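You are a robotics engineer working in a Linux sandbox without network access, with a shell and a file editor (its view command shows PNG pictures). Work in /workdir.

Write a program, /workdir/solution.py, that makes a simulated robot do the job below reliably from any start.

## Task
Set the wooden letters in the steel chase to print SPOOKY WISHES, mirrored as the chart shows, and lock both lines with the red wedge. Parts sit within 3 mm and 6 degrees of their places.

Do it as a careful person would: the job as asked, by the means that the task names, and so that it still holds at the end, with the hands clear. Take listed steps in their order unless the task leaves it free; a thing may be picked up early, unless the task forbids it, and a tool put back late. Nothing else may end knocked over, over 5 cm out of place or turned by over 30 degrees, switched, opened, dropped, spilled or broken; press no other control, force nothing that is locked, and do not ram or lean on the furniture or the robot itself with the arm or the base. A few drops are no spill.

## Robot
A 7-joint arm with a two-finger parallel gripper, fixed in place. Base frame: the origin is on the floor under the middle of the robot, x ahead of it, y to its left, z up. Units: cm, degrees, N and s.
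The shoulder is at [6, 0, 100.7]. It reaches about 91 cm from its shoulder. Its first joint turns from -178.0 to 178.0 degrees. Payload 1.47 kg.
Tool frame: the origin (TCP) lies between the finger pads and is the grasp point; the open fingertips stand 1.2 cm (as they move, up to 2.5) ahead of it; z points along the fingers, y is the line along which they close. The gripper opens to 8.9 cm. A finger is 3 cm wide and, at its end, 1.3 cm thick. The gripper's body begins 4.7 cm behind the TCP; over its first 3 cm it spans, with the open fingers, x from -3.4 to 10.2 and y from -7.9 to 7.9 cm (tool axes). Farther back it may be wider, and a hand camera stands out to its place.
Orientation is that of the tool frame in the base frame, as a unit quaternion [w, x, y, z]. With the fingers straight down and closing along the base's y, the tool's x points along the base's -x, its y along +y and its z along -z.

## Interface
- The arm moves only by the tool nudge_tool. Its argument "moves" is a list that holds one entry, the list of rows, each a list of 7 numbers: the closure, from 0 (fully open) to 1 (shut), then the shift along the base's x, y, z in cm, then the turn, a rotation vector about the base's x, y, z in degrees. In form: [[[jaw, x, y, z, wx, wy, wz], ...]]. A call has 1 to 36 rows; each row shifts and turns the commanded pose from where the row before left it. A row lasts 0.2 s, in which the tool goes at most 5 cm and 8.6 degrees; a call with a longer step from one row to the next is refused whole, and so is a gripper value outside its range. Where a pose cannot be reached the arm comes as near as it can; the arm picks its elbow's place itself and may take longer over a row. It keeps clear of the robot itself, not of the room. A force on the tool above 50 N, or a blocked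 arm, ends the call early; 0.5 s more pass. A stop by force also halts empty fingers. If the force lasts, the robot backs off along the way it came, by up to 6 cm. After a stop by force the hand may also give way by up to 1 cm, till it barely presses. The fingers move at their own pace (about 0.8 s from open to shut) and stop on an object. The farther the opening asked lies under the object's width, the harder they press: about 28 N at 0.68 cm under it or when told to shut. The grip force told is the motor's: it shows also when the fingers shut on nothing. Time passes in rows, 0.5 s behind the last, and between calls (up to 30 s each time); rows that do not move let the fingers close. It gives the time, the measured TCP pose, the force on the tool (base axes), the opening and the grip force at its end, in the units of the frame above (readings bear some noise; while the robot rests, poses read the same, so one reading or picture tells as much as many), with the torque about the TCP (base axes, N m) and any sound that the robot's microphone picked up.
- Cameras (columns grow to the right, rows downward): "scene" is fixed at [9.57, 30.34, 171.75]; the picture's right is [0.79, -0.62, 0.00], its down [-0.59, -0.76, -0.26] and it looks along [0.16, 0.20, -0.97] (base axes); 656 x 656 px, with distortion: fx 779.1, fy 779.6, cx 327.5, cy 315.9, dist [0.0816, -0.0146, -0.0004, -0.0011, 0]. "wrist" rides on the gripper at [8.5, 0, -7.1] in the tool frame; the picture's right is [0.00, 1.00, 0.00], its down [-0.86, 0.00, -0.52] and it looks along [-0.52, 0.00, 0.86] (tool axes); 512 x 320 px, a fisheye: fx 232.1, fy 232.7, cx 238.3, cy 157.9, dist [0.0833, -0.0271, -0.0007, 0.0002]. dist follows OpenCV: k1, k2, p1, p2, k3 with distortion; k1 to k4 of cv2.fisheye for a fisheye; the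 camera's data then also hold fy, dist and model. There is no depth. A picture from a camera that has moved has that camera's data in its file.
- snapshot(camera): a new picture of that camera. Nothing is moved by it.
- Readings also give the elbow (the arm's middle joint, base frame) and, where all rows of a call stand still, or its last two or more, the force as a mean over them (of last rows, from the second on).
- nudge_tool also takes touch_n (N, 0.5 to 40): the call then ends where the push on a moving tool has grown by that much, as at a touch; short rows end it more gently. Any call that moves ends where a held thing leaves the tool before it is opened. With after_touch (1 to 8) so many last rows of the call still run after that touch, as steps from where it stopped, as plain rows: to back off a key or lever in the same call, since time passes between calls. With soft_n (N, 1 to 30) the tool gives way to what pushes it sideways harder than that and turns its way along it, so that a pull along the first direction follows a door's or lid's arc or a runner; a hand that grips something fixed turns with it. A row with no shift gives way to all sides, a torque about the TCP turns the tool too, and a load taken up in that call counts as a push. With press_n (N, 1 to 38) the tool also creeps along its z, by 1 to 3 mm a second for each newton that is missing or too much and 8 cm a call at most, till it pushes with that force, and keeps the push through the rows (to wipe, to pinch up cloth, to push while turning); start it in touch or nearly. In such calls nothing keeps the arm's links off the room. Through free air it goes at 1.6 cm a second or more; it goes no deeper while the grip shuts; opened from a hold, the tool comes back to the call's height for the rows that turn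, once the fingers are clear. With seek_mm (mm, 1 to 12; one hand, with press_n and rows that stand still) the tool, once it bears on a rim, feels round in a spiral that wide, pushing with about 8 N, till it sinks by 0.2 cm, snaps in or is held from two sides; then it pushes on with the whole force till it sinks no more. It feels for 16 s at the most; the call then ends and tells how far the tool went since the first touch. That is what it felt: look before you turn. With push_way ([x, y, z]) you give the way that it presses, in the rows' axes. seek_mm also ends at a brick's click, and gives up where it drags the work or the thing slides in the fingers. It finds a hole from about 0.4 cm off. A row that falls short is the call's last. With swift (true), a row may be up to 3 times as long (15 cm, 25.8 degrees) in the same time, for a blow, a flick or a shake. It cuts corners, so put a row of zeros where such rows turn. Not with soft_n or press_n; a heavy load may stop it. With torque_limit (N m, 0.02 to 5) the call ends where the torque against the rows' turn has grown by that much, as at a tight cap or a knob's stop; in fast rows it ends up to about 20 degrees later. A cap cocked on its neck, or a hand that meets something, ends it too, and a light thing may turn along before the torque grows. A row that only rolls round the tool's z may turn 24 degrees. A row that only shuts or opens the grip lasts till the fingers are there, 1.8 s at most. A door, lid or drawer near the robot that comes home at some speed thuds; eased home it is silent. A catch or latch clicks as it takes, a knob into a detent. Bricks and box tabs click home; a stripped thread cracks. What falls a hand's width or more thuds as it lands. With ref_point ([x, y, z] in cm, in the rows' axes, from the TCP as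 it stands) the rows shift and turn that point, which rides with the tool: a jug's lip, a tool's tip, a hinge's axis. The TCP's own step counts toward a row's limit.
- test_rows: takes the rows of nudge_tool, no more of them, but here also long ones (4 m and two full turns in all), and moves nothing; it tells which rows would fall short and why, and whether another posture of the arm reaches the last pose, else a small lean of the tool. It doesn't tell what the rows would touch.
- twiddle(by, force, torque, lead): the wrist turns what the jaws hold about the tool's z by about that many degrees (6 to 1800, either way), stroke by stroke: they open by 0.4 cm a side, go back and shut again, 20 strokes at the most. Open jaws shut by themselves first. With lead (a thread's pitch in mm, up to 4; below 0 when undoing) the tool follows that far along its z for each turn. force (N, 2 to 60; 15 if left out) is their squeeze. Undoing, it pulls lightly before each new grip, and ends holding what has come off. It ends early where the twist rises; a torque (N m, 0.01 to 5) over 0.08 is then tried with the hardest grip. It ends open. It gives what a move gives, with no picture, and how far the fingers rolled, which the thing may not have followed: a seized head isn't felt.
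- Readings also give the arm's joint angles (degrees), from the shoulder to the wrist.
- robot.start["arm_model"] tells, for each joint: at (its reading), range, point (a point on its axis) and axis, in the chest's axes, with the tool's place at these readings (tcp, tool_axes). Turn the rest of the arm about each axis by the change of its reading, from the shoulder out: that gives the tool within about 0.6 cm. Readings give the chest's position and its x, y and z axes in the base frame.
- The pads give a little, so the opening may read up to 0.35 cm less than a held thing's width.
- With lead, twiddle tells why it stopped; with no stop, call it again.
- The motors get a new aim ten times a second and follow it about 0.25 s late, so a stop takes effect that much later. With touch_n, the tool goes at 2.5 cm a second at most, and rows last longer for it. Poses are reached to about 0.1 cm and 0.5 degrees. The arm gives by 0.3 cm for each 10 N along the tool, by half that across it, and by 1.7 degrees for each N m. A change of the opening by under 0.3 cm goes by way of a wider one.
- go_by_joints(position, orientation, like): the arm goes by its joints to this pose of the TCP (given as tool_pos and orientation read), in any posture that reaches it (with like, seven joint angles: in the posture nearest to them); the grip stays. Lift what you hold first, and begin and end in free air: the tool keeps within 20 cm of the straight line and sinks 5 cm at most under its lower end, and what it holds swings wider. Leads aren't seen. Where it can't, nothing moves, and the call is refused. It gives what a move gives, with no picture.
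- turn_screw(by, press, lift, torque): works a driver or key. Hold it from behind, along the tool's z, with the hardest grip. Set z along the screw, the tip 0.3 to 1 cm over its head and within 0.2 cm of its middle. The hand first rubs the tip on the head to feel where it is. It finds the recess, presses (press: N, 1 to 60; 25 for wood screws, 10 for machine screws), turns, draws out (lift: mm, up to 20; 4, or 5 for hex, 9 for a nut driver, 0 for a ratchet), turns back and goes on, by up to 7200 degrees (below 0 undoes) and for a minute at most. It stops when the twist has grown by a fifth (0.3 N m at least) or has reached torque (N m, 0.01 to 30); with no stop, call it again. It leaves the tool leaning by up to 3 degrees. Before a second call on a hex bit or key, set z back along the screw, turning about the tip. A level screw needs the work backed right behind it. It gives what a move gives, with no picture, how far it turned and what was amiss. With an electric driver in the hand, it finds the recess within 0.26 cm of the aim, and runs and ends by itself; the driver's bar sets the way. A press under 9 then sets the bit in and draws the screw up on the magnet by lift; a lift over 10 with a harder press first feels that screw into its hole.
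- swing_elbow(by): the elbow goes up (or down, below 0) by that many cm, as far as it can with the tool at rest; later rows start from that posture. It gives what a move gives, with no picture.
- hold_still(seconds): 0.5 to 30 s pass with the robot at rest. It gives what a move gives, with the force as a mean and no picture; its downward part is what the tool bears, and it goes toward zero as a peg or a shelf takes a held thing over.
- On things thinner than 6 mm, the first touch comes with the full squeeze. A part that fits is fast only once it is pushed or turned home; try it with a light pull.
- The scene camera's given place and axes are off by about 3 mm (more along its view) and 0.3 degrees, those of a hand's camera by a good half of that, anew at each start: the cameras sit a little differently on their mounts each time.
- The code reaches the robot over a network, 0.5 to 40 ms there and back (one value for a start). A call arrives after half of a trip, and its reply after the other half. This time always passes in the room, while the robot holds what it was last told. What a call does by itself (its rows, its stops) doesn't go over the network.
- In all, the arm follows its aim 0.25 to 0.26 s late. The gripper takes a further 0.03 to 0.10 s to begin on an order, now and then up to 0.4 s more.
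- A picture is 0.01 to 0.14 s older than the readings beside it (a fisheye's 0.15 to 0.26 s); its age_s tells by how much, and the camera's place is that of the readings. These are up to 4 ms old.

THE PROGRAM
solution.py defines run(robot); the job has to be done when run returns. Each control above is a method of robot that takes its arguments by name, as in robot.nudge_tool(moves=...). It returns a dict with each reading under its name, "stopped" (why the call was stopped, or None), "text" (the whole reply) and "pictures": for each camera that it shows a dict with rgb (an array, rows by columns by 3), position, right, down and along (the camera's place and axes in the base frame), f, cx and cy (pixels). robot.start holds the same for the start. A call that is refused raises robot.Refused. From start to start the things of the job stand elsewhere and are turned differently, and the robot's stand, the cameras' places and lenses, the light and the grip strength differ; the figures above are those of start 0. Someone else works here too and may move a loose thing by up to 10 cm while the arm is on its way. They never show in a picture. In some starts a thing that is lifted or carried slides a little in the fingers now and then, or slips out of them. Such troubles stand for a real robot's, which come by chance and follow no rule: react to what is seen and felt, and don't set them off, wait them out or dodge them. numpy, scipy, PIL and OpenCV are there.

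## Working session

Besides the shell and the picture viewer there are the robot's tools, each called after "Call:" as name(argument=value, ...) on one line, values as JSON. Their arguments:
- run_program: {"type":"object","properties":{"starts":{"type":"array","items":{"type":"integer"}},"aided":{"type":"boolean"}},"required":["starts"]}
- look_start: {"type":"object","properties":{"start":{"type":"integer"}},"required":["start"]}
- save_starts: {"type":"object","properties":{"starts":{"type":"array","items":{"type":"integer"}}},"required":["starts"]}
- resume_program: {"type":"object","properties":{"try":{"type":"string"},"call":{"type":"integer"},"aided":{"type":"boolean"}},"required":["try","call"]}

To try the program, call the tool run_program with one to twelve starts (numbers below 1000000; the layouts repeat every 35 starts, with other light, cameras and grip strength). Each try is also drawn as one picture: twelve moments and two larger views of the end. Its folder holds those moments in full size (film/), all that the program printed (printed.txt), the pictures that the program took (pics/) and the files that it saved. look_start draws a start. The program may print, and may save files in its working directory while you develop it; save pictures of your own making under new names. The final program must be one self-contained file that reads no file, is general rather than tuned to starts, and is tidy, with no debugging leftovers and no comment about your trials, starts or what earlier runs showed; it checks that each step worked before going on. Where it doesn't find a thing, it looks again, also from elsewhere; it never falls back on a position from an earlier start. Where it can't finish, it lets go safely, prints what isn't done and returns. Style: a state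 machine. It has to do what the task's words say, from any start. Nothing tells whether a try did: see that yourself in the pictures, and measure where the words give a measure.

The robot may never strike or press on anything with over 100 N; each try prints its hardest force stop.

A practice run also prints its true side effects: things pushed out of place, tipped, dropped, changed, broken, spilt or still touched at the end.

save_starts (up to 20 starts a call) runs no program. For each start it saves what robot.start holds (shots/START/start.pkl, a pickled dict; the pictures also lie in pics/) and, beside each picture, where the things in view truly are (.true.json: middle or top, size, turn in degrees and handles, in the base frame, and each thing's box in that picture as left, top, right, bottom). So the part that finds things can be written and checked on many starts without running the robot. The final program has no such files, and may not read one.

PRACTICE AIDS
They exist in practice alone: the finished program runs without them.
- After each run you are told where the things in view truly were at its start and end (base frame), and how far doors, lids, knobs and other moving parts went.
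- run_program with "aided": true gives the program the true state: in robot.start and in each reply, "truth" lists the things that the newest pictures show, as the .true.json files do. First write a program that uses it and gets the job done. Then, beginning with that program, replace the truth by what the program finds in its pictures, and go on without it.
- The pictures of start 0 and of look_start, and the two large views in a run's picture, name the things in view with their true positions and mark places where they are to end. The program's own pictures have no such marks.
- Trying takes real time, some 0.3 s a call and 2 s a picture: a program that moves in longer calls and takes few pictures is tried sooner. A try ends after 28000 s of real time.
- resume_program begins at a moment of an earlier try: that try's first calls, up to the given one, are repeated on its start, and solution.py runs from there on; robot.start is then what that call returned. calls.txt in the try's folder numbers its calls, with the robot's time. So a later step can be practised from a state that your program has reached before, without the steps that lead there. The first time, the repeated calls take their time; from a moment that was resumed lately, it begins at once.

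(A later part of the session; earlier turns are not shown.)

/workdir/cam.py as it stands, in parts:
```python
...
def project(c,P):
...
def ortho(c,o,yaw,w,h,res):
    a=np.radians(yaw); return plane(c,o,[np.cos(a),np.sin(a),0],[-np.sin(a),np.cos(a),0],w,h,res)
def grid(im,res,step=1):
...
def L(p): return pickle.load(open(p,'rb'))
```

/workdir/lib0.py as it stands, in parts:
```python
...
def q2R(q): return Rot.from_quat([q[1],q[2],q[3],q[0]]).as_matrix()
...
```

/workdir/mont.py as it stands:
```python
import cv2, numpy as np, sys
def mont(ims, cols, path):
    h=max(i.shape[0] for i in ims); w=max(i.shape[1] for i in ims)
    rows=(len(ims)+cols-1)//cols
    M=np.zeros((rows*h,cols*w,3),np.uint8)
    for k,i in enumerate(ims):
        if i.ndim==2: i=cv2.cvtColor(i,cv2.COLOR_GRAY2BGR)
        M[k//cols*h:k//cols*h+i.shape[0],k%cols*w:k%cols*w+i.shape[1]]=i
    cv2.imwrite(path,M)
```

View /workdir/v/b.png

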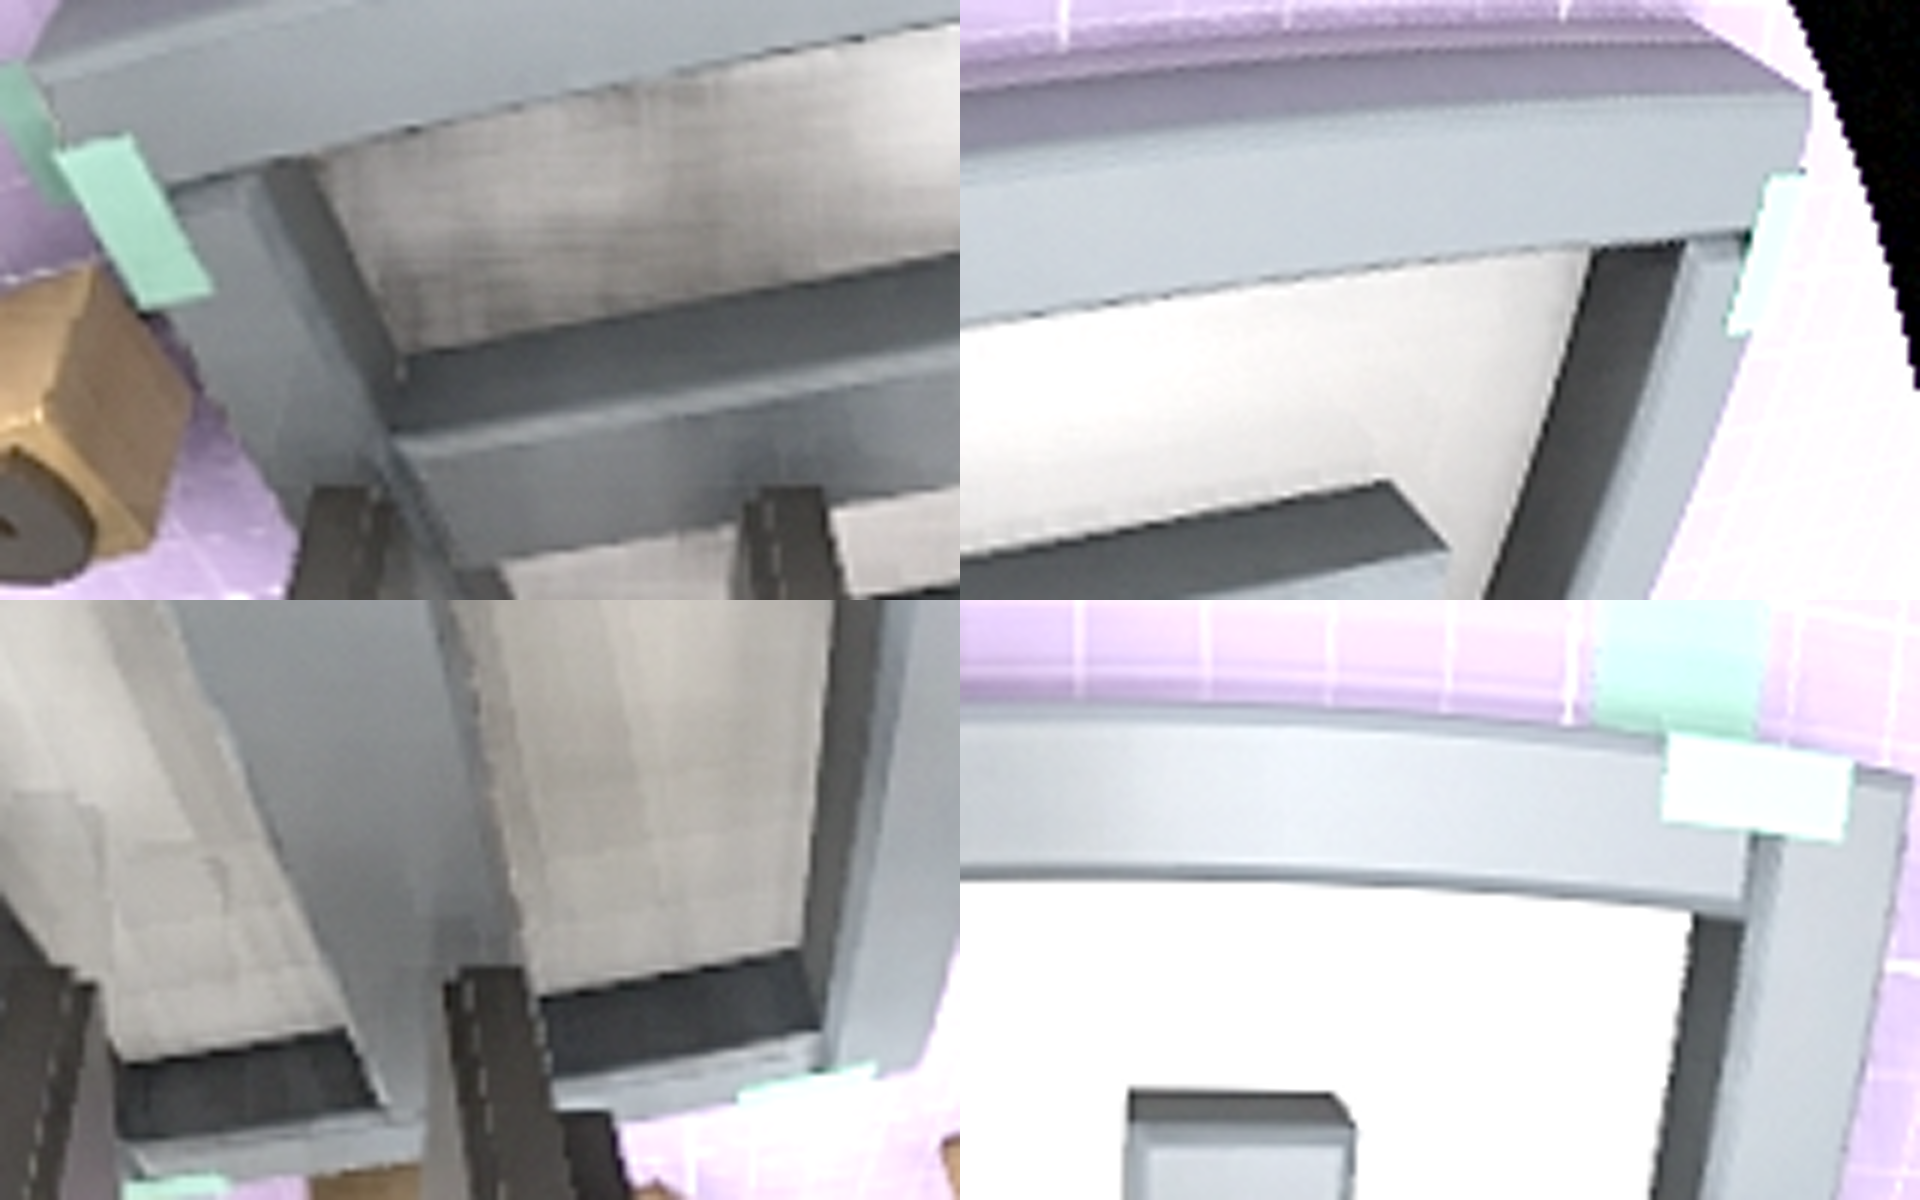

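```bash
cd /workdir && cat > gridfit.py <<'E'
from cam import *
from scipy.spatial.transform import Rotation as Rot
from scipy.optimize import least_squares
from scipy import ndimage as ni
O=np.array([15.7,66.6,75.]); EU=np.array([1,-1,0])/2**.5; EV=np.array([1,1,0])/2**.5; EZ=np.array([0,0,1.])
B=np.stack([EU,EV,EZ])
def W(P): return O+np.asarray(P)@B
def moved(c,x):
    c=dict(c); R=Rot.from_rotvec(x[3:6],degrees=True).as_matrix()
    c['position']=c['position']+x[:3]
    for k in('right','down','along'): c[k]=R@c[k]
    return c
def samp(g,uv): return ni.map_coordinates(g,[uv[...,1],uv[...,0]],order=3,mode='nearest')
def gridpts(c,sp,ph,L=3):
    g=c['rgb'][:,:,1].astype(float); rgb=cv2.GaussianBlur(c['rgb'].astype(np.float32),(0,0),2)
    pm=((rgb[...,2]-rgb[...,1])>12)&((rgb[...,0]-rgb[...,1])>4)&(rgb[...,1]<235); pm=cv2.erode(pm.astype(np.uint8),np.ones((7,7)))
    P=[];N=[]
    for i in range(-16,48):
        for j in range(-10,20):
            P.append([ph[0]+i*sp,ph[1]+(j+.5)*sp,0]); N.append([1,0,0]); P.append([ph[0]+(i+.5)*sp,ph[1]+j*sp,0]); N.append([0,1,0])
    P=np.array(P); N=np.array(N,float); uv=project(c,W(P))
    ok=(uv[:,0]>5)&(uv[:,0]<506)&(uv[:,1]>5)&(uv[:,1]<314)&(np.linalg.norm(W(P)-c['position'],axis=1)<20)
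    P,N,uv=P[ok],N[ok],uv[ok]; ok=pm[uv[:,1].astype(int),uv[:,0].astype(int)]>0; P,N=P[ok],N[ok]
    t=np.linspace(-.33,.33,67); T=N[:,[1,0,2]]
    pr=np.mean([samp(g,project(c,W(P[:,None]+t[None,:,None]*N[:,None]+s*T[:,None]))) for s in (-.2,-.1,0,.1,.2)],0)
    pr=ni.gaussian_filter1d(pr,2,axis=1)-ni.gaussian_filter1d(pr,10,axis=1)
    k=pr.argmax(1); ok=(pr.max(1)>1.5)&(k>2)&(k<64)
    Q=P+t[k][:,None]*N
    return P[ok],N[ok],Q[ok],project(c,W(Q[ok]))
def fit(c,sp,ph):
    x=np.zeros(6)
    for it in range(3):
        c1=moved(c,x); P,N,Q,uv=gridpts(c1,sp,ph); T=N[:,[1,0,2]]
        t=project(c1,W(Q+.01*T))-uv; t/=np.linalg.norm(t,axis=1)[:,None]; n=t[:,::-1]*[1,-1]
        f=lambda x:np.r_[((project(moved(c,x),W(P))-uv)*n).sum(1)/.3,x[:3]/.3,x[3:]/.4]
        r=least_squares(f,x,loss='cauchy'); x=r.x
    return x,len(P),np.median(abs(r.fun[:-6]))*.3
if __name__=='__main__':
    c=L('runs/006_start0/wl0.pkl')
    im=ortho(c,W([28,4,0]),-45,16,12,60); g=im[:,:,1].astype(float)
    for ax,o in((0,28),(1,4)):
        p=np.median(g,axis=ax); p=p-ni.gaussian_filter1d(p,8); t=(np.arange(len(p))-(len(p)-1)/2)/60*(1 if ax==0 else -1)+o
        best=max(((abs((p*np.exp(2j*np.pi*t/s)).sum()),s) for s in np.arange(.9,1.1,.002))); s=best[1]
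        print(best,np.angle((p*np.exp(2j*np.pi*t/1.0)).sum())/2/np.pi)
E
python3 gridfit.py
```

```text
(np.float64(485.00208469267875), np.float64(0.9780000000000001)) -0.4946757984078791
(np.float64(348.46033788167006), np.float64(1.052)) -0.300790344897164
```

```bash
cd /workdir && python3 -c "
from gridfit import *
mont([grid(ortho(L('runs/006_start0/'+n+'.pkl'),W([28,4,0]),-45,20,16,45),45) for n in ['wl0','wl2']],2,'v/a.png')
"
```

```text
(no output)
```

View /workdir/v/a.png

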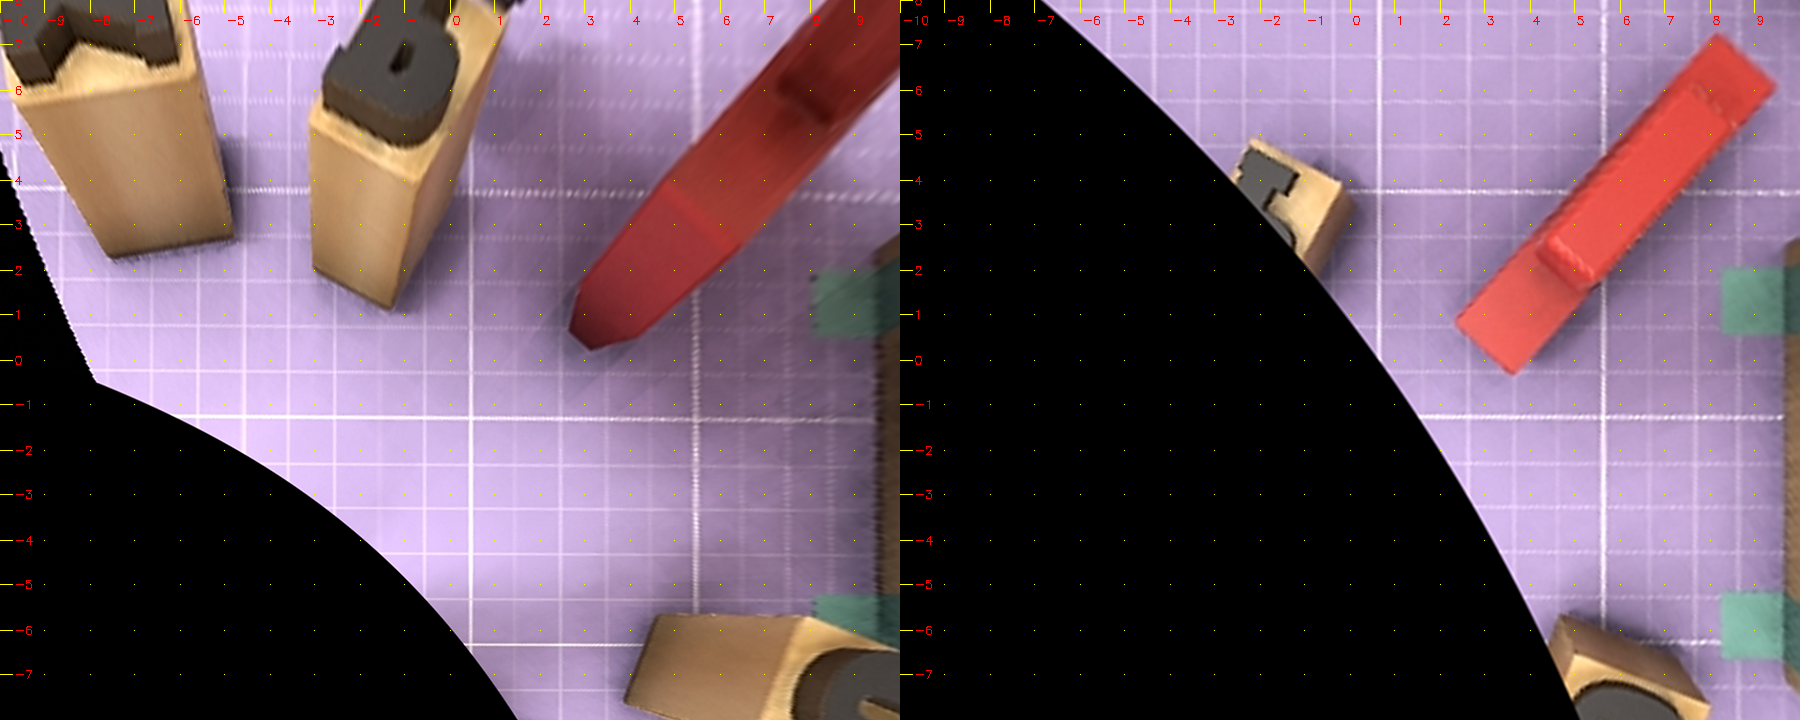

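```bash
cd /workdir && cat > g2.py <<'E'
from gridfit import *
from lib0 import q2R
import glob
out={}
for f in sorted(glob.glob('runs/006_start0/*.pkl'))+sorted(glob.glob('runs/004_start0/[cbw]*.pkl'))+sorted(glob.glob('runs/005_start0/[hr]*.pkl')):
    c=L(f)
    if c['model']!='fisheye': continue
    x,n,e=fit(c,1.0,(.55,.72))
    R=q2R(c['orientation']); c1=moved(c,x); out[f]=c1
    print(f[5:],n,round(e,2),(B@x[:3]).round(2),'tool',(R.T@x[:3]).round(2),(R.T@x[3:]).round(2),(R.T@(c1['position']-c['tool_pos'])).round(2))
pickle.dump(out,open('ref0.pkl','wb'))
E
python3 g2.py
```

```text
006_start0/cl0.pkl 142 0.09 [ 0.1   0.01 -0.11] tool [-0.05  0.02  0.14] [-0.09 -0.31 -0.06] [ 8.47  0.13 -6.95]
006_start0/cl1.pkl 278 0.14 [ 0.08  0.02 -0.03] tool [-0.08  0.04  0.03] [-0.01 -0.22 -0.13] [ 8.45 -0.01 -7.02]
006_start0/cl2.pkl 202 0.15 [-0.14 -0.05 -0.09] tool [0.1  0.12 0.07] [-0.02 -0.32 -0.11] [ 8.67  0.04 -6.96]
006_start0/cl3.pkl 114 0.12 [ 0.01 -0.31 -0.06] tool [0.08 0.31 0.04] [-0.02 -0.14 -0.09] [ 8.55  0.17 -7.04]
006_start0/cl4.pkl 163 0.39 [ 0.14  0.11 -0.06] tool [ 0.11 -0.14  0.07] [ 0.03 -0.3  -0.1 ] [ 8.47 -0.22 -6.89]
006_start0/g0_s0.pkl 347 0.17 [0.06 0.06 0.1 ] tool [-0.06  0.06 -0.1 ] [ 0.09 -0.21 -0.07] [ 8.38  0.14 -6.96]
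006_start0/g0_s1.pkl 162 0.24 [ 0.19  0.12 -0.05] tool [0.21 0.09 0.05] [ 0.01 -0.29 -0.12] [ 8.85  0.1  -6.97]
006_start0/g10_e0.pkl 449 0.17 [ 0.1  -0.07 -0.04] tool [-0.1  -0.07  0.04] [-0.01 -0.15 -0.04] [ 8.43  0.08 -6.97]
006_start0/g11_s0.pkl 456 0.16 [ 0.13  0.07 -0.1 ] tool [-0.13  0.07  0.1 ] [ 0.07 -0.25 -0.08] [ 8.41  0.04 -6.97]
006_start0/g11_s1.pkl 359 0.12 [ 0.33 -0.32 -0.13] tool [-0.08  0.46  0.13] [ 0.04 -0.3  -0.05] [ 8.42  0.31 -6.89]
006_start0/g1_p0.pkl 455 0.14 [ 0.16 -0.04 -0.11] tool [-0.16 -0.04  0.11] [ 0.07 -0.18 -0.02] [ 8.28  0.07 -6.99]
006_start0/g2_o0.pkl 396 0.11 [ 0.28 -0.07 -0.09] tool [-0.22  0.19  0.1 ] [-0.02 -0.33 -0.16] [ 8.34  0.14 -7.05]
006_start0/g2_o1.pkl 377 0.11 [ 0.28 -0.26 -0.13] tool [-0.06  0.38  0.13] [-0.08 -0.24 -0.09] [ 8.42  0.41 -6.97]
006_start0/g3_o0.pkl 300 0.16 [ 0.08  0.07 -0.12] tool [-0.08  0.07  0.12] [ 0.02 -0.18 -0.17] [ 8.4   0.07 -6.98]
006_start0/g3_o1.pkl 353 0.13 [ 0.25 -0.28 -0.1 ] tool [-0.09  0.36  0.1 ] [ 0.02 -0.21 -0.11] [ 8.44  0.36 -6.97]
006_start0/g4_k0.pkl 475 0.15 [ 0.15  0.07 -0.18] tool [-0.15  0.07  0.18] [ 0.02 -0.3  -0.11] [ 8.35  0.04 -6.92]
006_start0/g5_y0.pkl 362 0.16 [ 0.05  0.03 -0.08] tool [-0.05  0.03  0.08] [ 0.03 -0.23 -0.1 ] [ 8.4   0.05 -6.99]
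006_start0/g6_w0.pkl 258 0.11 [ 0.28 -0.01 -0.04] tool [-0.17  0.23  0.04] [-0.08 -0.28 -0.05] [ 8.4   0.25 -6.97]
006_start0/g7_i0.pkl 314 0.11 [ 0.18 -0.1  -0.05] tool [-0.18  0.09  0.05] [ 0.01 -0.24 -0.06] [ 8.55  0.16 -7.04]
006_start0/g7_i1.pkl 336 0.12 [ 0.21 -0.17 -0.12] tool [-0.02  0.27  0.12] [-0.22 -0.42 -0.12] [ 8.3   0.38 -6.91]
006_start0/g8_s0.pkl 445 0.16 [ 0.12 -0.07 -0.12] tool [-0.12 -0.07  0.12] [-0.   -0.19 -0.18] [ 8.4  -0.05 -6.94]
006_start0/g8_s1.pkl 255 0.11 [ 0.25 -0.24 -0.12] tool [-0.05  0.35  0.12] [-0.03 -0.28 -0.06] [ 8.54  0.31 -7.04]
006_start0/g9_h0.pkl 484 0.16 [ 0.18 -0.04 -0.1 ] tool [-0.18 -0.04  0.1 ] [-0.01 -0.25 -0.14] [ 8.49  0.11 -6.87]
006_start0/g9_h1.pkl 440 0.14 [ 0.34 -0.19 -0.02] tool [0.04 0.38 0.02] [-0.01 -0.2  -0.06] [ 8.51  0.2  -6.88]
006_start0/hold0.pkl 251 0.17 [ 0.28 -0.06 -0.02] tool [-0.06  0.28  0.01] [-0.03 -0.45  0.05] [ 8.46  0.32 -7.02]
006_start0/wl0.pkl 380 0.16 [ 0.1   0.02 -0.07] tool [-0.05 -0.07  0.1 ] [ 0.02 -0.3  -0.19] [ 8.56  0.06 -7.08]
006_start0/wl1.pkl 425 0.14 [-0.01 -0.12  0.08] tool [ 0.05 -0.07 -0.11] [-0.14 -0.21 -0.02] [ 8.59  0.02 -6.94]
006_start0/wl2.pkl 379 0.14 [-0.14 -0.02 -0.02] tool [0.12 0.06 0.02] [ 0.09 -0.18 -0.08] [ 8.58 -0.04 -6.99]
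006_start0/wl3.pkl 332 0.14 [ 0.19 -0.07 -0.03] tool [-0.16  0.07  0.1 ] [-0.   -0.22  0.03] [ 8.46  0.15 -6.94]
006_start0/wl4.pkl 327 0.13 [ 0.24 -0.09 -0.17] tool [-0.24  0.1   0.17] [-0.03 -0.25 -0.08] [ 8.39  0.16 -6.94]
004_start0/b1.pkl 0 nan [0. 0. 0.] tool [0. 0. 0.] [0. 0. 0.] [ 8.47  0.07 -7.05]
004_start0/b2.pkl 419 0.12 [-0.11 -0.22 -0.03] tool [0.14 0.2  0.03] [ 0.05 -0.22 -0.09] [ 8.66  0.14 -7.  ]
004_start0/c1.pkl 0 nan [0. 0. 0.] tool [0. 0. 0.] [0. 0. 0.] [ 8.45  0.23 -6.78]
004_start0/c2.pkl 115 0.15 [-0.23 -0.1  -0.24] tool [0.1  0.23 0.24] [ 0.24  0.22 -0.11] [ 8.58  0.18 -6.91]
004_start0/c3.pkl 170 0.25 [-0.1  -0.37 -0.19] tool [0.37 0.1  0.19] [ 0.07 -0.54 -0.06] [ 8.63 -0.02 -6.95]
004_start0/c4.pkl 116 0.14 [0.08 0.07 0.21] tool [-0.08  0.07 -0.21] [-0.04 -0.2  -0.14] [ 8.6   0.11 -7.27]
004_start0/c5.pkl 117 0.14 [ 0.27 -0.08 -0.28] tool [-0.27 -0.08  0.28] [ 0.19 -0.36 -0.07] [ 8.47 -0.03 -6.64]
004_start0/w1.pkl 328 0.13 [ 0.01 -0.4  -0.22] tool [0.3  0.26 0.22] [-0.07 -0.35 -0.07] [ 8.77  0.09 -6.9 ]
004_start0/w2.pkl 426 0.14 [-0.12 -0.1  -0.08] tool [0.16 0.01 0.08] [ 0.03 -0.22  0.05] [ 8.44  0.16 -6.95]
004_start0/w3.pkl 463 0.13 [ 0.03 -0.02 -0.11] tool [-0.01 -0.03  0.11] [-0.04 -0.38 -0.05] [ 8.52 -0.07 -7.  ]
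005_start0/h0.pkl 31 0.11 [ 0.09  0.1  -0.03] tool [-0.09  0.1   0.03] [-0.04 -0.09 -0.06] [ 8.47  0.05 -6.94]
005_start0/h1.pkl 26 0.11 [ 0.1   0.1  -0.03] tool [-0.1   0.1   0.03] [-0.03 -0.06 -0.05] [ 8.46  0.06 -6.94]
005_start0/h2.pkl 35 0.11 [0.09 0.11 0.01] tool [-0.09  0.11 -0.01] [-0.04 -0.06 -0.  ] [ 8.47  0.07 -6.99]
005_start0/h3.pkl 26 0.11 [ 0.1   0.1  -0.03] tool [-0.1   0.1   0.03] [-0.06 -0.07 -0.05] [ 8.46  0.05 -6.94]
005_start0/r0.pkl 40 0.11 [ 0.19  0.15 -0.09] tool [-0.19  0.15  0.09] [ 0.07 -0.02 -0.09] [ 8.28  0.1  -7.03]
005_start0/r1.pkl 41 0.12 [ 0.   -0.02  0.09] tool [-0.   -0.02 -0.09] [-0.05 -0.13 -0.07] [ 8.37  0.04 -6.95]
005_start0/r2.pkl 41 0.13 [ 0.22  0.04 -0.01] tool [-0.22  0.04  0.01] [-0.01 -0.09 -0.1 ] [ 8.48  0.05 -6.96]
005_start0/r3.pkl 30 0.15 [ 0.15  0.09 -0.05] tool [-0.15  0.09  0.05] [ 0.03 -0.14 -0.04] [ 8.44  0.11 -6.96]
005_start0/r4.pkl 37 0.12 [0.12 0.1  0.02] tool [-0.12  0.1  -0.02] [ 0.07 -0.04 -0.08] [ 8.47  0.11 -7.  ]
005_start0/r5.pkl 44 0.15 [ 0.2   0.05 -0.1 ] tool [-0.2   0.05  0.1 ] [ 0.06 -0.03 -0.12] [ 8.37  0.04 -7.07]
numpy/_core/fromnumeric.py:3860: RuntimeWarning: Mean of empty slice.
  return _methods._mean(a, axis=axis, dtype=dtype,
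numpy/_core/_methods.py:144: RuntimeWarning: invalid value encountered in scalar divide
  ret = ret.dtype.type(ret / rcount)
```

```bash
cd /workdir && cat > g3.py <<'E'
from gridfit import *
from lib0 import q2R
import glob
out={}; A=[];b=[];rots=[]
for f in sorted(glob.glob('runs/006_start0/*.pkl'))+sorted(glob.glob('runs/004_start0/[cbw][2-5].pkl')):
    c=L(f)
    if c['model']!='fisheye': continue
    R=q2R(c['orientation'])
    x0=np.r_[R@[-.04,.18,.08],R@[0,-.25,-.08]]
    c0=moved(c,x0)
    x,n,e=fit(c0,1.0,(.48,.87))
    c1=moved(c0,x); out[f]=c1
    if '006' in f and e<.2:
        A.append(np.c_[R,B.T[:,:2]]); b.append(c1['position']-c['position']); rots.append(R.T@(x[3:]+x0[3:]))
        A.append(np.c_[R,B.T[:,:2]]); b.append(c1['position']-(c['tool_pos']+R@[8.5,0,-7.1]))
A=np.concatenate(A); b=np.concatenate(b); s=np.linalg.lstsq(A,b,rcond=None)[0]; print(s,(A@s-b).reshape(-1,2,3).std(0),np.corrcoef((A@s-b).reshape(-1,2,3)[:,0].ravel(),(A@s-b).reshape(-1,2,3)[:,1].ravel()),np.mean(rots,0))
pickle.dump(out,open('ref0.pkl','wb'))
# cross sections
def section(names,axis,rng,ext,zr=(-.3,2.2),res=100):
    a=np.arange(ext[0],ext[1],1/res); z=np.arange(zr[1],zr[0],-1/res); acc=np.zeros((len(z),len(a),3))
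    for k,(n,rg) in enumerate(names):
        c=out[n]; g=np.log(c['rgb'].astype(float).mean(2)+10); im=0;cnt=0
        for t in np.linspace(*(rg or rng),9):
            P=np.zeros((len(z),len(a),3)); P[...,axis]=a[None]; P[...,1-axis]=t; P[...,2]=z[:,None]
            im=im+samp(g,project(c,W(P)))/9
        gy,gx=np.gradient(im); m=np.hypot(gx,gy)
        gyy=np.gradient(m,axis=1); 
        ridge=(m>=np.roll(m,1,1))&(m>=np.roll(m,-1,1))&(m>0.008)
        col=np.array(cv2.cvtColor(np.uint8([[[k*180//len(names),255,255]]]),cv2.COLOR_HSV2BGR)[0,0],float)
        acc+=ridge[...,None]*np.clip(m/0.03,0,1)[...,None]*col
    im=np.clip(acc,0,255).astype(np.uint8)
    for i in range(int(ext[0]),int(ext[1])+1):
        x=int((i-ext[0])*res); cv2.line(im,(x,0),(x,10),(255,255,255)); cv2.putText(im,str(i),(x+2,20),0,.4,(255,255,255))
    for zz in (0,.5,1,1.5,2):
        y=int((zr[1]-zz)*res); im[y,::10]=255
    return im
r4='runs/004_start0/%s.pkl'; r6='runs/006_start0/%s.pkl'
s1=section([(r4%'c2',(-3,3)),(r4%'c3',(-2,2)),(r4%'c4',(-4,0)),(r4%'c5',(-4,-2)),(r6%'cl0',(-3,0)),(r6%'cl1',(0,4)),(r6%'cl2',(-3,1)),(r6%'cl3',(0,4))],1,None,(-6.5,6.5))
s2=section([(r4%'c2',(-2.5,-1.5)),(r4%'c3',(-2.5,-1.5)),(r4%'c4',(-2.5,-1.5)),(r4%'c5',(-2.5,-1.5)),(r6%'cl0',(-2.5,-1.5)),(r6%'cl1',(-2.5,-1.5)),(r6%'cl2',(-2.5,-1.5)),(r6%'cl3',(-2.5,-1.5)),(r6%'cl4',(-2.5,-1.5))],0,None,(-9.5,9.5))
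s3=section([(r4%'c2',(-.4,.4)),(r4%'c3',(-.4,.4)),(r4%'c4',(-.4,.4)),(r4%'c5',(-.4,.4)),(r6%'cl2',(-.4,.4)),(r6%'cl3',(-.4,.4))],0,None,(-9.5,9.5))
mont([s1,s2,s3],1,'v/a.png')
E
python3 g3.py
```

```text
[0.01390117 0.17859982 0.09898259 0.02483132 0.00521311] [[0.0553467  0.06074832 0.06276282]
 [0.0573731  0.06675224 0.05084244]] [[ 1.         -0.04768805]
 [-0.04768805  1.        ]] [-0.01938815 -0.25111168 -0.0875454 ]
```

View /workdir/v/a.png

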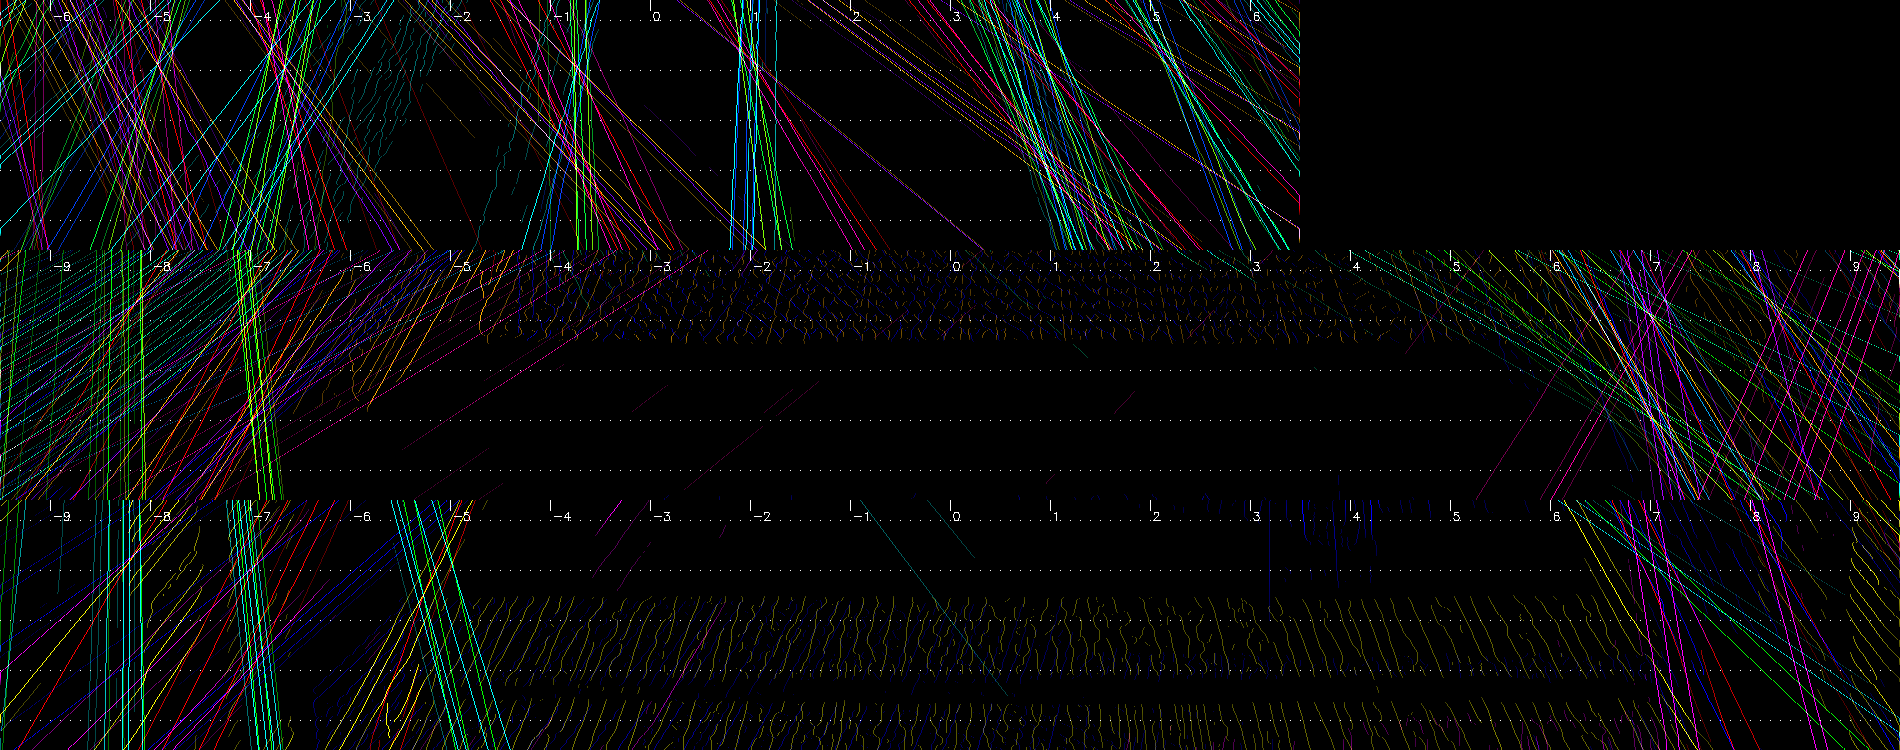

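```bash
cd /workdir && mkdir -p src && cat > src/a_geom.py <<'E'
import itertools
from dataclasses import dataclass, field

import cv2
import numpy as np
from scipy import ndimage
from scipy.spatial import ConvexHull
from scipy.spatial.transform import Rotation

# ---------------------------------------------------------------- geometry

X, Y, Z = np.eye(3)


def pose(p=(0, 0, 0), rotation=None):
    T = np.eye(4)
    T[:3, 3] = p
    if rotation is not None:
        T[:3, :3] = rotation
    return T


def spin(vector):
    """The turn by a rotation vector in degrees, as a pose."""
    return pose(rotation=Rotation.from_rotvec(np.radians(vector)).as_matrix())


def level(p, yaw):
    return pose(p) @ spin(Z * yaw)


def inv(T):
    return pose(-T[:3, :3].T @ T[:3, 3], T[:3, :3].T)


def carry(T, points):
    return np.asarray(points, float) @ T[:3, :3].T + T[:3, 3]


def turn_of(T):
    return Rotation.from_matrix(T[:3, :3]).as_rotvec(degrees=True)


def yaw_of(T):
    """The heading of a pose whose y axis is about level."""
    return np.degrees(np.arctan2(-T[0, 1], T[1, 1]))


def wrap(angle, period=360.0):
    return (angle + period / 2) % period - period / 2


def unit(v):
    return v / (np.linalg.norm(v, axis=-1, keepdims=True) + 1e-12)


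class Solid:
    """A convex body of one material."""

    def __init__(self, corners, material):
        hull = ConvexHull(corners)
        self.corners = hull.points[hull.vertices]
        self.planes = np.unique(hull.equations.round(6), axis=0)
        self.material = material

    def entry(self, origin, rays):
        """How far each ray runs before it enters the body (inf: it misses)."""
        speed = rays @ self.planes[:, :3].T
        gap = self.planes[:, :3] @ origin + self.planes[:, 3]
        t = -gap / np.where(abs(speed) < 1e-9, 1e-9, speed)
        inward = speed <= -1e-9
        near = np.where(inward, t, -np.inf).max(-1)
        far = np.where(inward, np.inf, t).min(-1)
        return np.where((near < far) & (far > 0), near, np.inf)

    def gap(self, points):
        """A lower bound of each point's distance from the body; below 0 inside it."""
        return (points @ self.planes[:, :3].T + self.planes[:, 3]).max(-1)

    def outline(self, eye, step):
        """Points on the silhouette seen from eye, and the outward direction at each."""
        middle = self.corners.mean(0)
        sight = unit(self.corners - eye)
        ahead = unit(sight.mean(0))
        side = unit(np.cross(ahead, np.eye(3)[abs(ahead).argmin()]))
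        flat = sight @ np.c_[side, np.cross(ahead, side)] / np.maximum(sight @ ahead, 0.02)[:, None]
        ring = self.corners[cv2.convexHull(flat.astype(np.float32), returnPoints=False).ravel()]
        points, outward = [np.zeros((0, 3))], [np.zeros((0, 3))]
        for a, b in zip(ring, np.roll(ring, -1, 0)):
            count = int(np.linalg.norm(b - a) / step)
            if count:
                normal = unit(np.cross(b - a, a - eye))
                points.append(a + (b - a) * (np.arange(count)[:, None] + 0.5) / count)
                outward.append(np.tile(normal * np.sign(normal @ (a - middle)), (count, 1)))
        return np.concatenate(points), np.concatenate(outward)


def box(xs, ys, zs, material, bevel=0.0):
    corners = np.array(list(itertools.product(xs, ys, zs)), float)
    if bevel:
        inward = bevel * np.sign(corners.mean(0) - corners)
        corners = np.concatenate([corners + inward * (1 - axis) for axis in np.eye(3)])
    return Solid(corners, material)


def placed(T, solids):
    return [(T, solid) for solid in solids]


def cast(scene, eye, targets):
    """The material and distance of the first solid on the way from eye through each target."""
    rays = unit(targets - eye)
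    depth = np.full(len(rays), np.inf)
    material = np.full(len(rays), "", dtype="U8")
    for T, solid in scene:
        t = solid.entry(carry(inv(T), eye), rays @ T[:3, :3])
        material[t < depth] = solid.material
        depth = np.minimum(depth, t)
    return material, depth


E
cat > fitgeo.py <<'E'
exec(open('src/a_geom.py').read())
import pickle
from cam import project
from mont import mont
from scipy.optimize import least_squares
REF=pickle.load(open('ref0.pkl','rb'))
from lib0 import q2R
def feat(c,w): return c['rgb'].astype(np.float32)@np.float32(w)
def samp(g,uv): return ndimage.map_coordinates(g,[uv[...,1],uv[...,0]],order=3,mode='nearest')
def measure(c,g,P,N,L=3,thr=4):
    uv=project(c,P); T=np.cross(N,unit(P-c['position'])); t=unit(project(c,P+.01*T)-uv); n=t[:,::-1]*[1,-1]
    n*=np.sign(((project(c,P+.01*N)-uv)*n).sum(1))[:,None]
    s=np.arange(-L-1,L+1.01,.25)
    pr=np.mean([samp(g,uv[:,None]+s[None,:,None]*n[:,None]+k*t[:,None]) for k in(-1,0,1)],0)
    d=ndimage.gaussian_filter1d(pr,2,axis=1,order=1)*4
    k=d[:,4:-4].argmax(1)+4; i=np.arange(len(k)); a,b,e=d[i,k-1],d[i,k],d[i,k+1]
    off=s[k]+.25*np.clip((a-e)/(2*(a-2*b+e)-1e-9),-1,1)
    ok=(b>thr)&(b>=a)&(b>=e)&(uv[:,0]>6)&(uv[:,0]<490)&(uv[:,1]>4)&(uv[:,1]<300)
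    return uv+off[:,None]*n,n,ok,off
def fingers(c):
    o=(c.get('opening') or 0)
    return o
def draw(c,pts,z=3):
    im=cv2.resize(c['rgb'][:,:,::-1],None,fx=z,fy=z,interpolation=cv2.INTER_CUBIC)
    for P,col in pts:
        for u in project(c,P): cv2.circle(im,(int((u[0]+.5)*z*16-8),int((u[1]+.5)*z*16-8)),16,col,-1,cv2.LINE_AA,4)
    return im
def bundle(views,build,x0,feats,iters=4,Ls=(4,3,2,2),prior=None,step=.3,show=None):
    x=np.array(x0,float)
    for L in Ls:
        J=[];r=[];vis=[]
        for vi,c in enumerate(views):
            sc=build(x,vi); eye=c['position']; dr=[]
            dsc=[build(x+1e-3*e,vi) for e in np.eye(len(x))]
            for si,(T,s) in enumerate(sc):
                if not any(k[0]==s.material for k in feats): continue
                p,n=s.outline(carry(inv(T),eye),step); P=carry(T,p); N=n@T[:3,:3].T
                if not len(P): continue
                mo,do=cast(sc,eye,P+.03*N); mo2,_=cast(sc,eye,P+.12*N); mi,di=cast([(T,s)],eye,P-.02*N); ma,da=cast(sc,eye,P-.02*N)
                for (a,b),w in feats.items():
                    if a!=s.material: continue
                    m=(mo==b)&(mo2==b)&(da>=di-1e-6)&np.isfinite(di)
                    if m.sum()<1: continue
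                    q,nn,ok,off=measure(c,feat(c,w),P[m],N[m],L)
                    Pm,Nm=P[m][ok],N[m][ok]; dr.append((Pm,(0,0,255)))
                    if not len(Pm): continue
                    scale=((project(c,Pm+.01*Nm)-project(c,Pm))*nn[ok]).sum(1)/.01
                    # support function change
                    def sup(T,s):
                        C=carry(T,s.corners); return (Nm@C.T).max(1)
                    h0=sup(T,s)
                    J.append(np.stack([(sup(*d[si])-h0)/1e-3 for d in dsc],1)*scale[:,None]); r.append(off[ok])
            vis.append(dr)
        J=np.concatenate(J); r=np.concatenate(r)
        pr=np.full(len(x),1.) if prior is None else np.array(prior)
        res=least_squares(lambda d:np.r_[(J@d-r)/.3,(x+d-x0)/pr],np.zeros(len(x)),loss='cauchy'); x=x+res.x
        print(len(r),np.median(abs(J@res.x-r)).round(3),x.round(3))
    if show: mont([draw(c,d,1.9) for c,d in zip(views,vis)][show[0]:show[0]+4],2,show[1])
    return x
E
cat > f1.py <<'E'
from fitgeo import *
r4='runs/004_start0/%s.pkl'; r6='runs/006_start0/%s.pkl'
views=[REF[n] for n in [r4%'c2',r4%'c4',r4%'c5',r6%'cl0',r6%'cl1',r6%'cl2',r6%'cl3',r6%'cl4']]
ops=[8.9,3.56,3.56,2.85,2.85,2.85,2.85,2.85]
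def build(x,vi):
    u,v,yaw,hu,hv,hb,wall,bed,top,be,bev,btop=x
    T=level([15.7,66.6,75],-45)@level([u,v,0],yaw); z=(bed-.3,top)
    S=[box((-hu-wall,hu+wall),(hv,hv+wall),z,'steel',bev),box((-hu-wall,hu+wall),(-hv-wall,-hv),z,'steel',bev),
       box((hu,hu+wall),(-hv,hv),z,'steel',bev),box((-hu-wall,-hu),(-hv,hv),z,'steel',bev),box((be,hu),(-hb,hb),(bed-.3,btop),'steel',bev)]
    S2=[]
    for s in S:
        k=s.corners.copy(); k[:,2]=np.maximum(k[:,2],bed); S2.append(Solid(k,'steel'))
    S=S2+[box((-hu-.5,hu+.5),(-hv-.5,hv+.5),(0,bed),'bed'),box((-hu-wall,hu+wall),(-hv-wall,hv+wall),(0,bed-.001),'foot')]
    c=views[vi]; Tt=pose(c['tool_pos'],q2R(c['orientation'])); o=ops[vi]/2
    return placed(T,S)+placed(Tt,[box((-1.9,1.9),(s*(o-.4),s*(o+1.8)),(-5,2.8 if o<4 else 1.7),'finger') for s in(-1,1)])
x=bundle(views,build,[0,.14,0,7,3.8,.87,1.22,.55,1.6,-5.2,.1,1.6],{('steel','bed'):(.3,.5,.2),('steel',''):(1,-.3,0)},show=(2,'v/a.png'))
E
python3 f1.py
```

```text
1852 0.161 [ 0.016  0.154 -0.072  6.983  3.797  0.9    1.304  0.495  1.641 -5.175
  0.084  1.637]
1832 0.171 [ 0.017  0.153 -0.118  6.986  3.801  0.896  1.3    0.494  1.644 -5.173
  0.089  1.643]
1818 0.181 [ 0.017  0.153 -0.151  6.987  3.802  0.894  1.298  0.494  1.646 -5.173
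  0.091  1.646]
1820 0.194 [ 0.017  0.153 -0.175  6.988  3.804  0.893  1.296  0.494  1.646 -5.173
  0.091  1.648]
```

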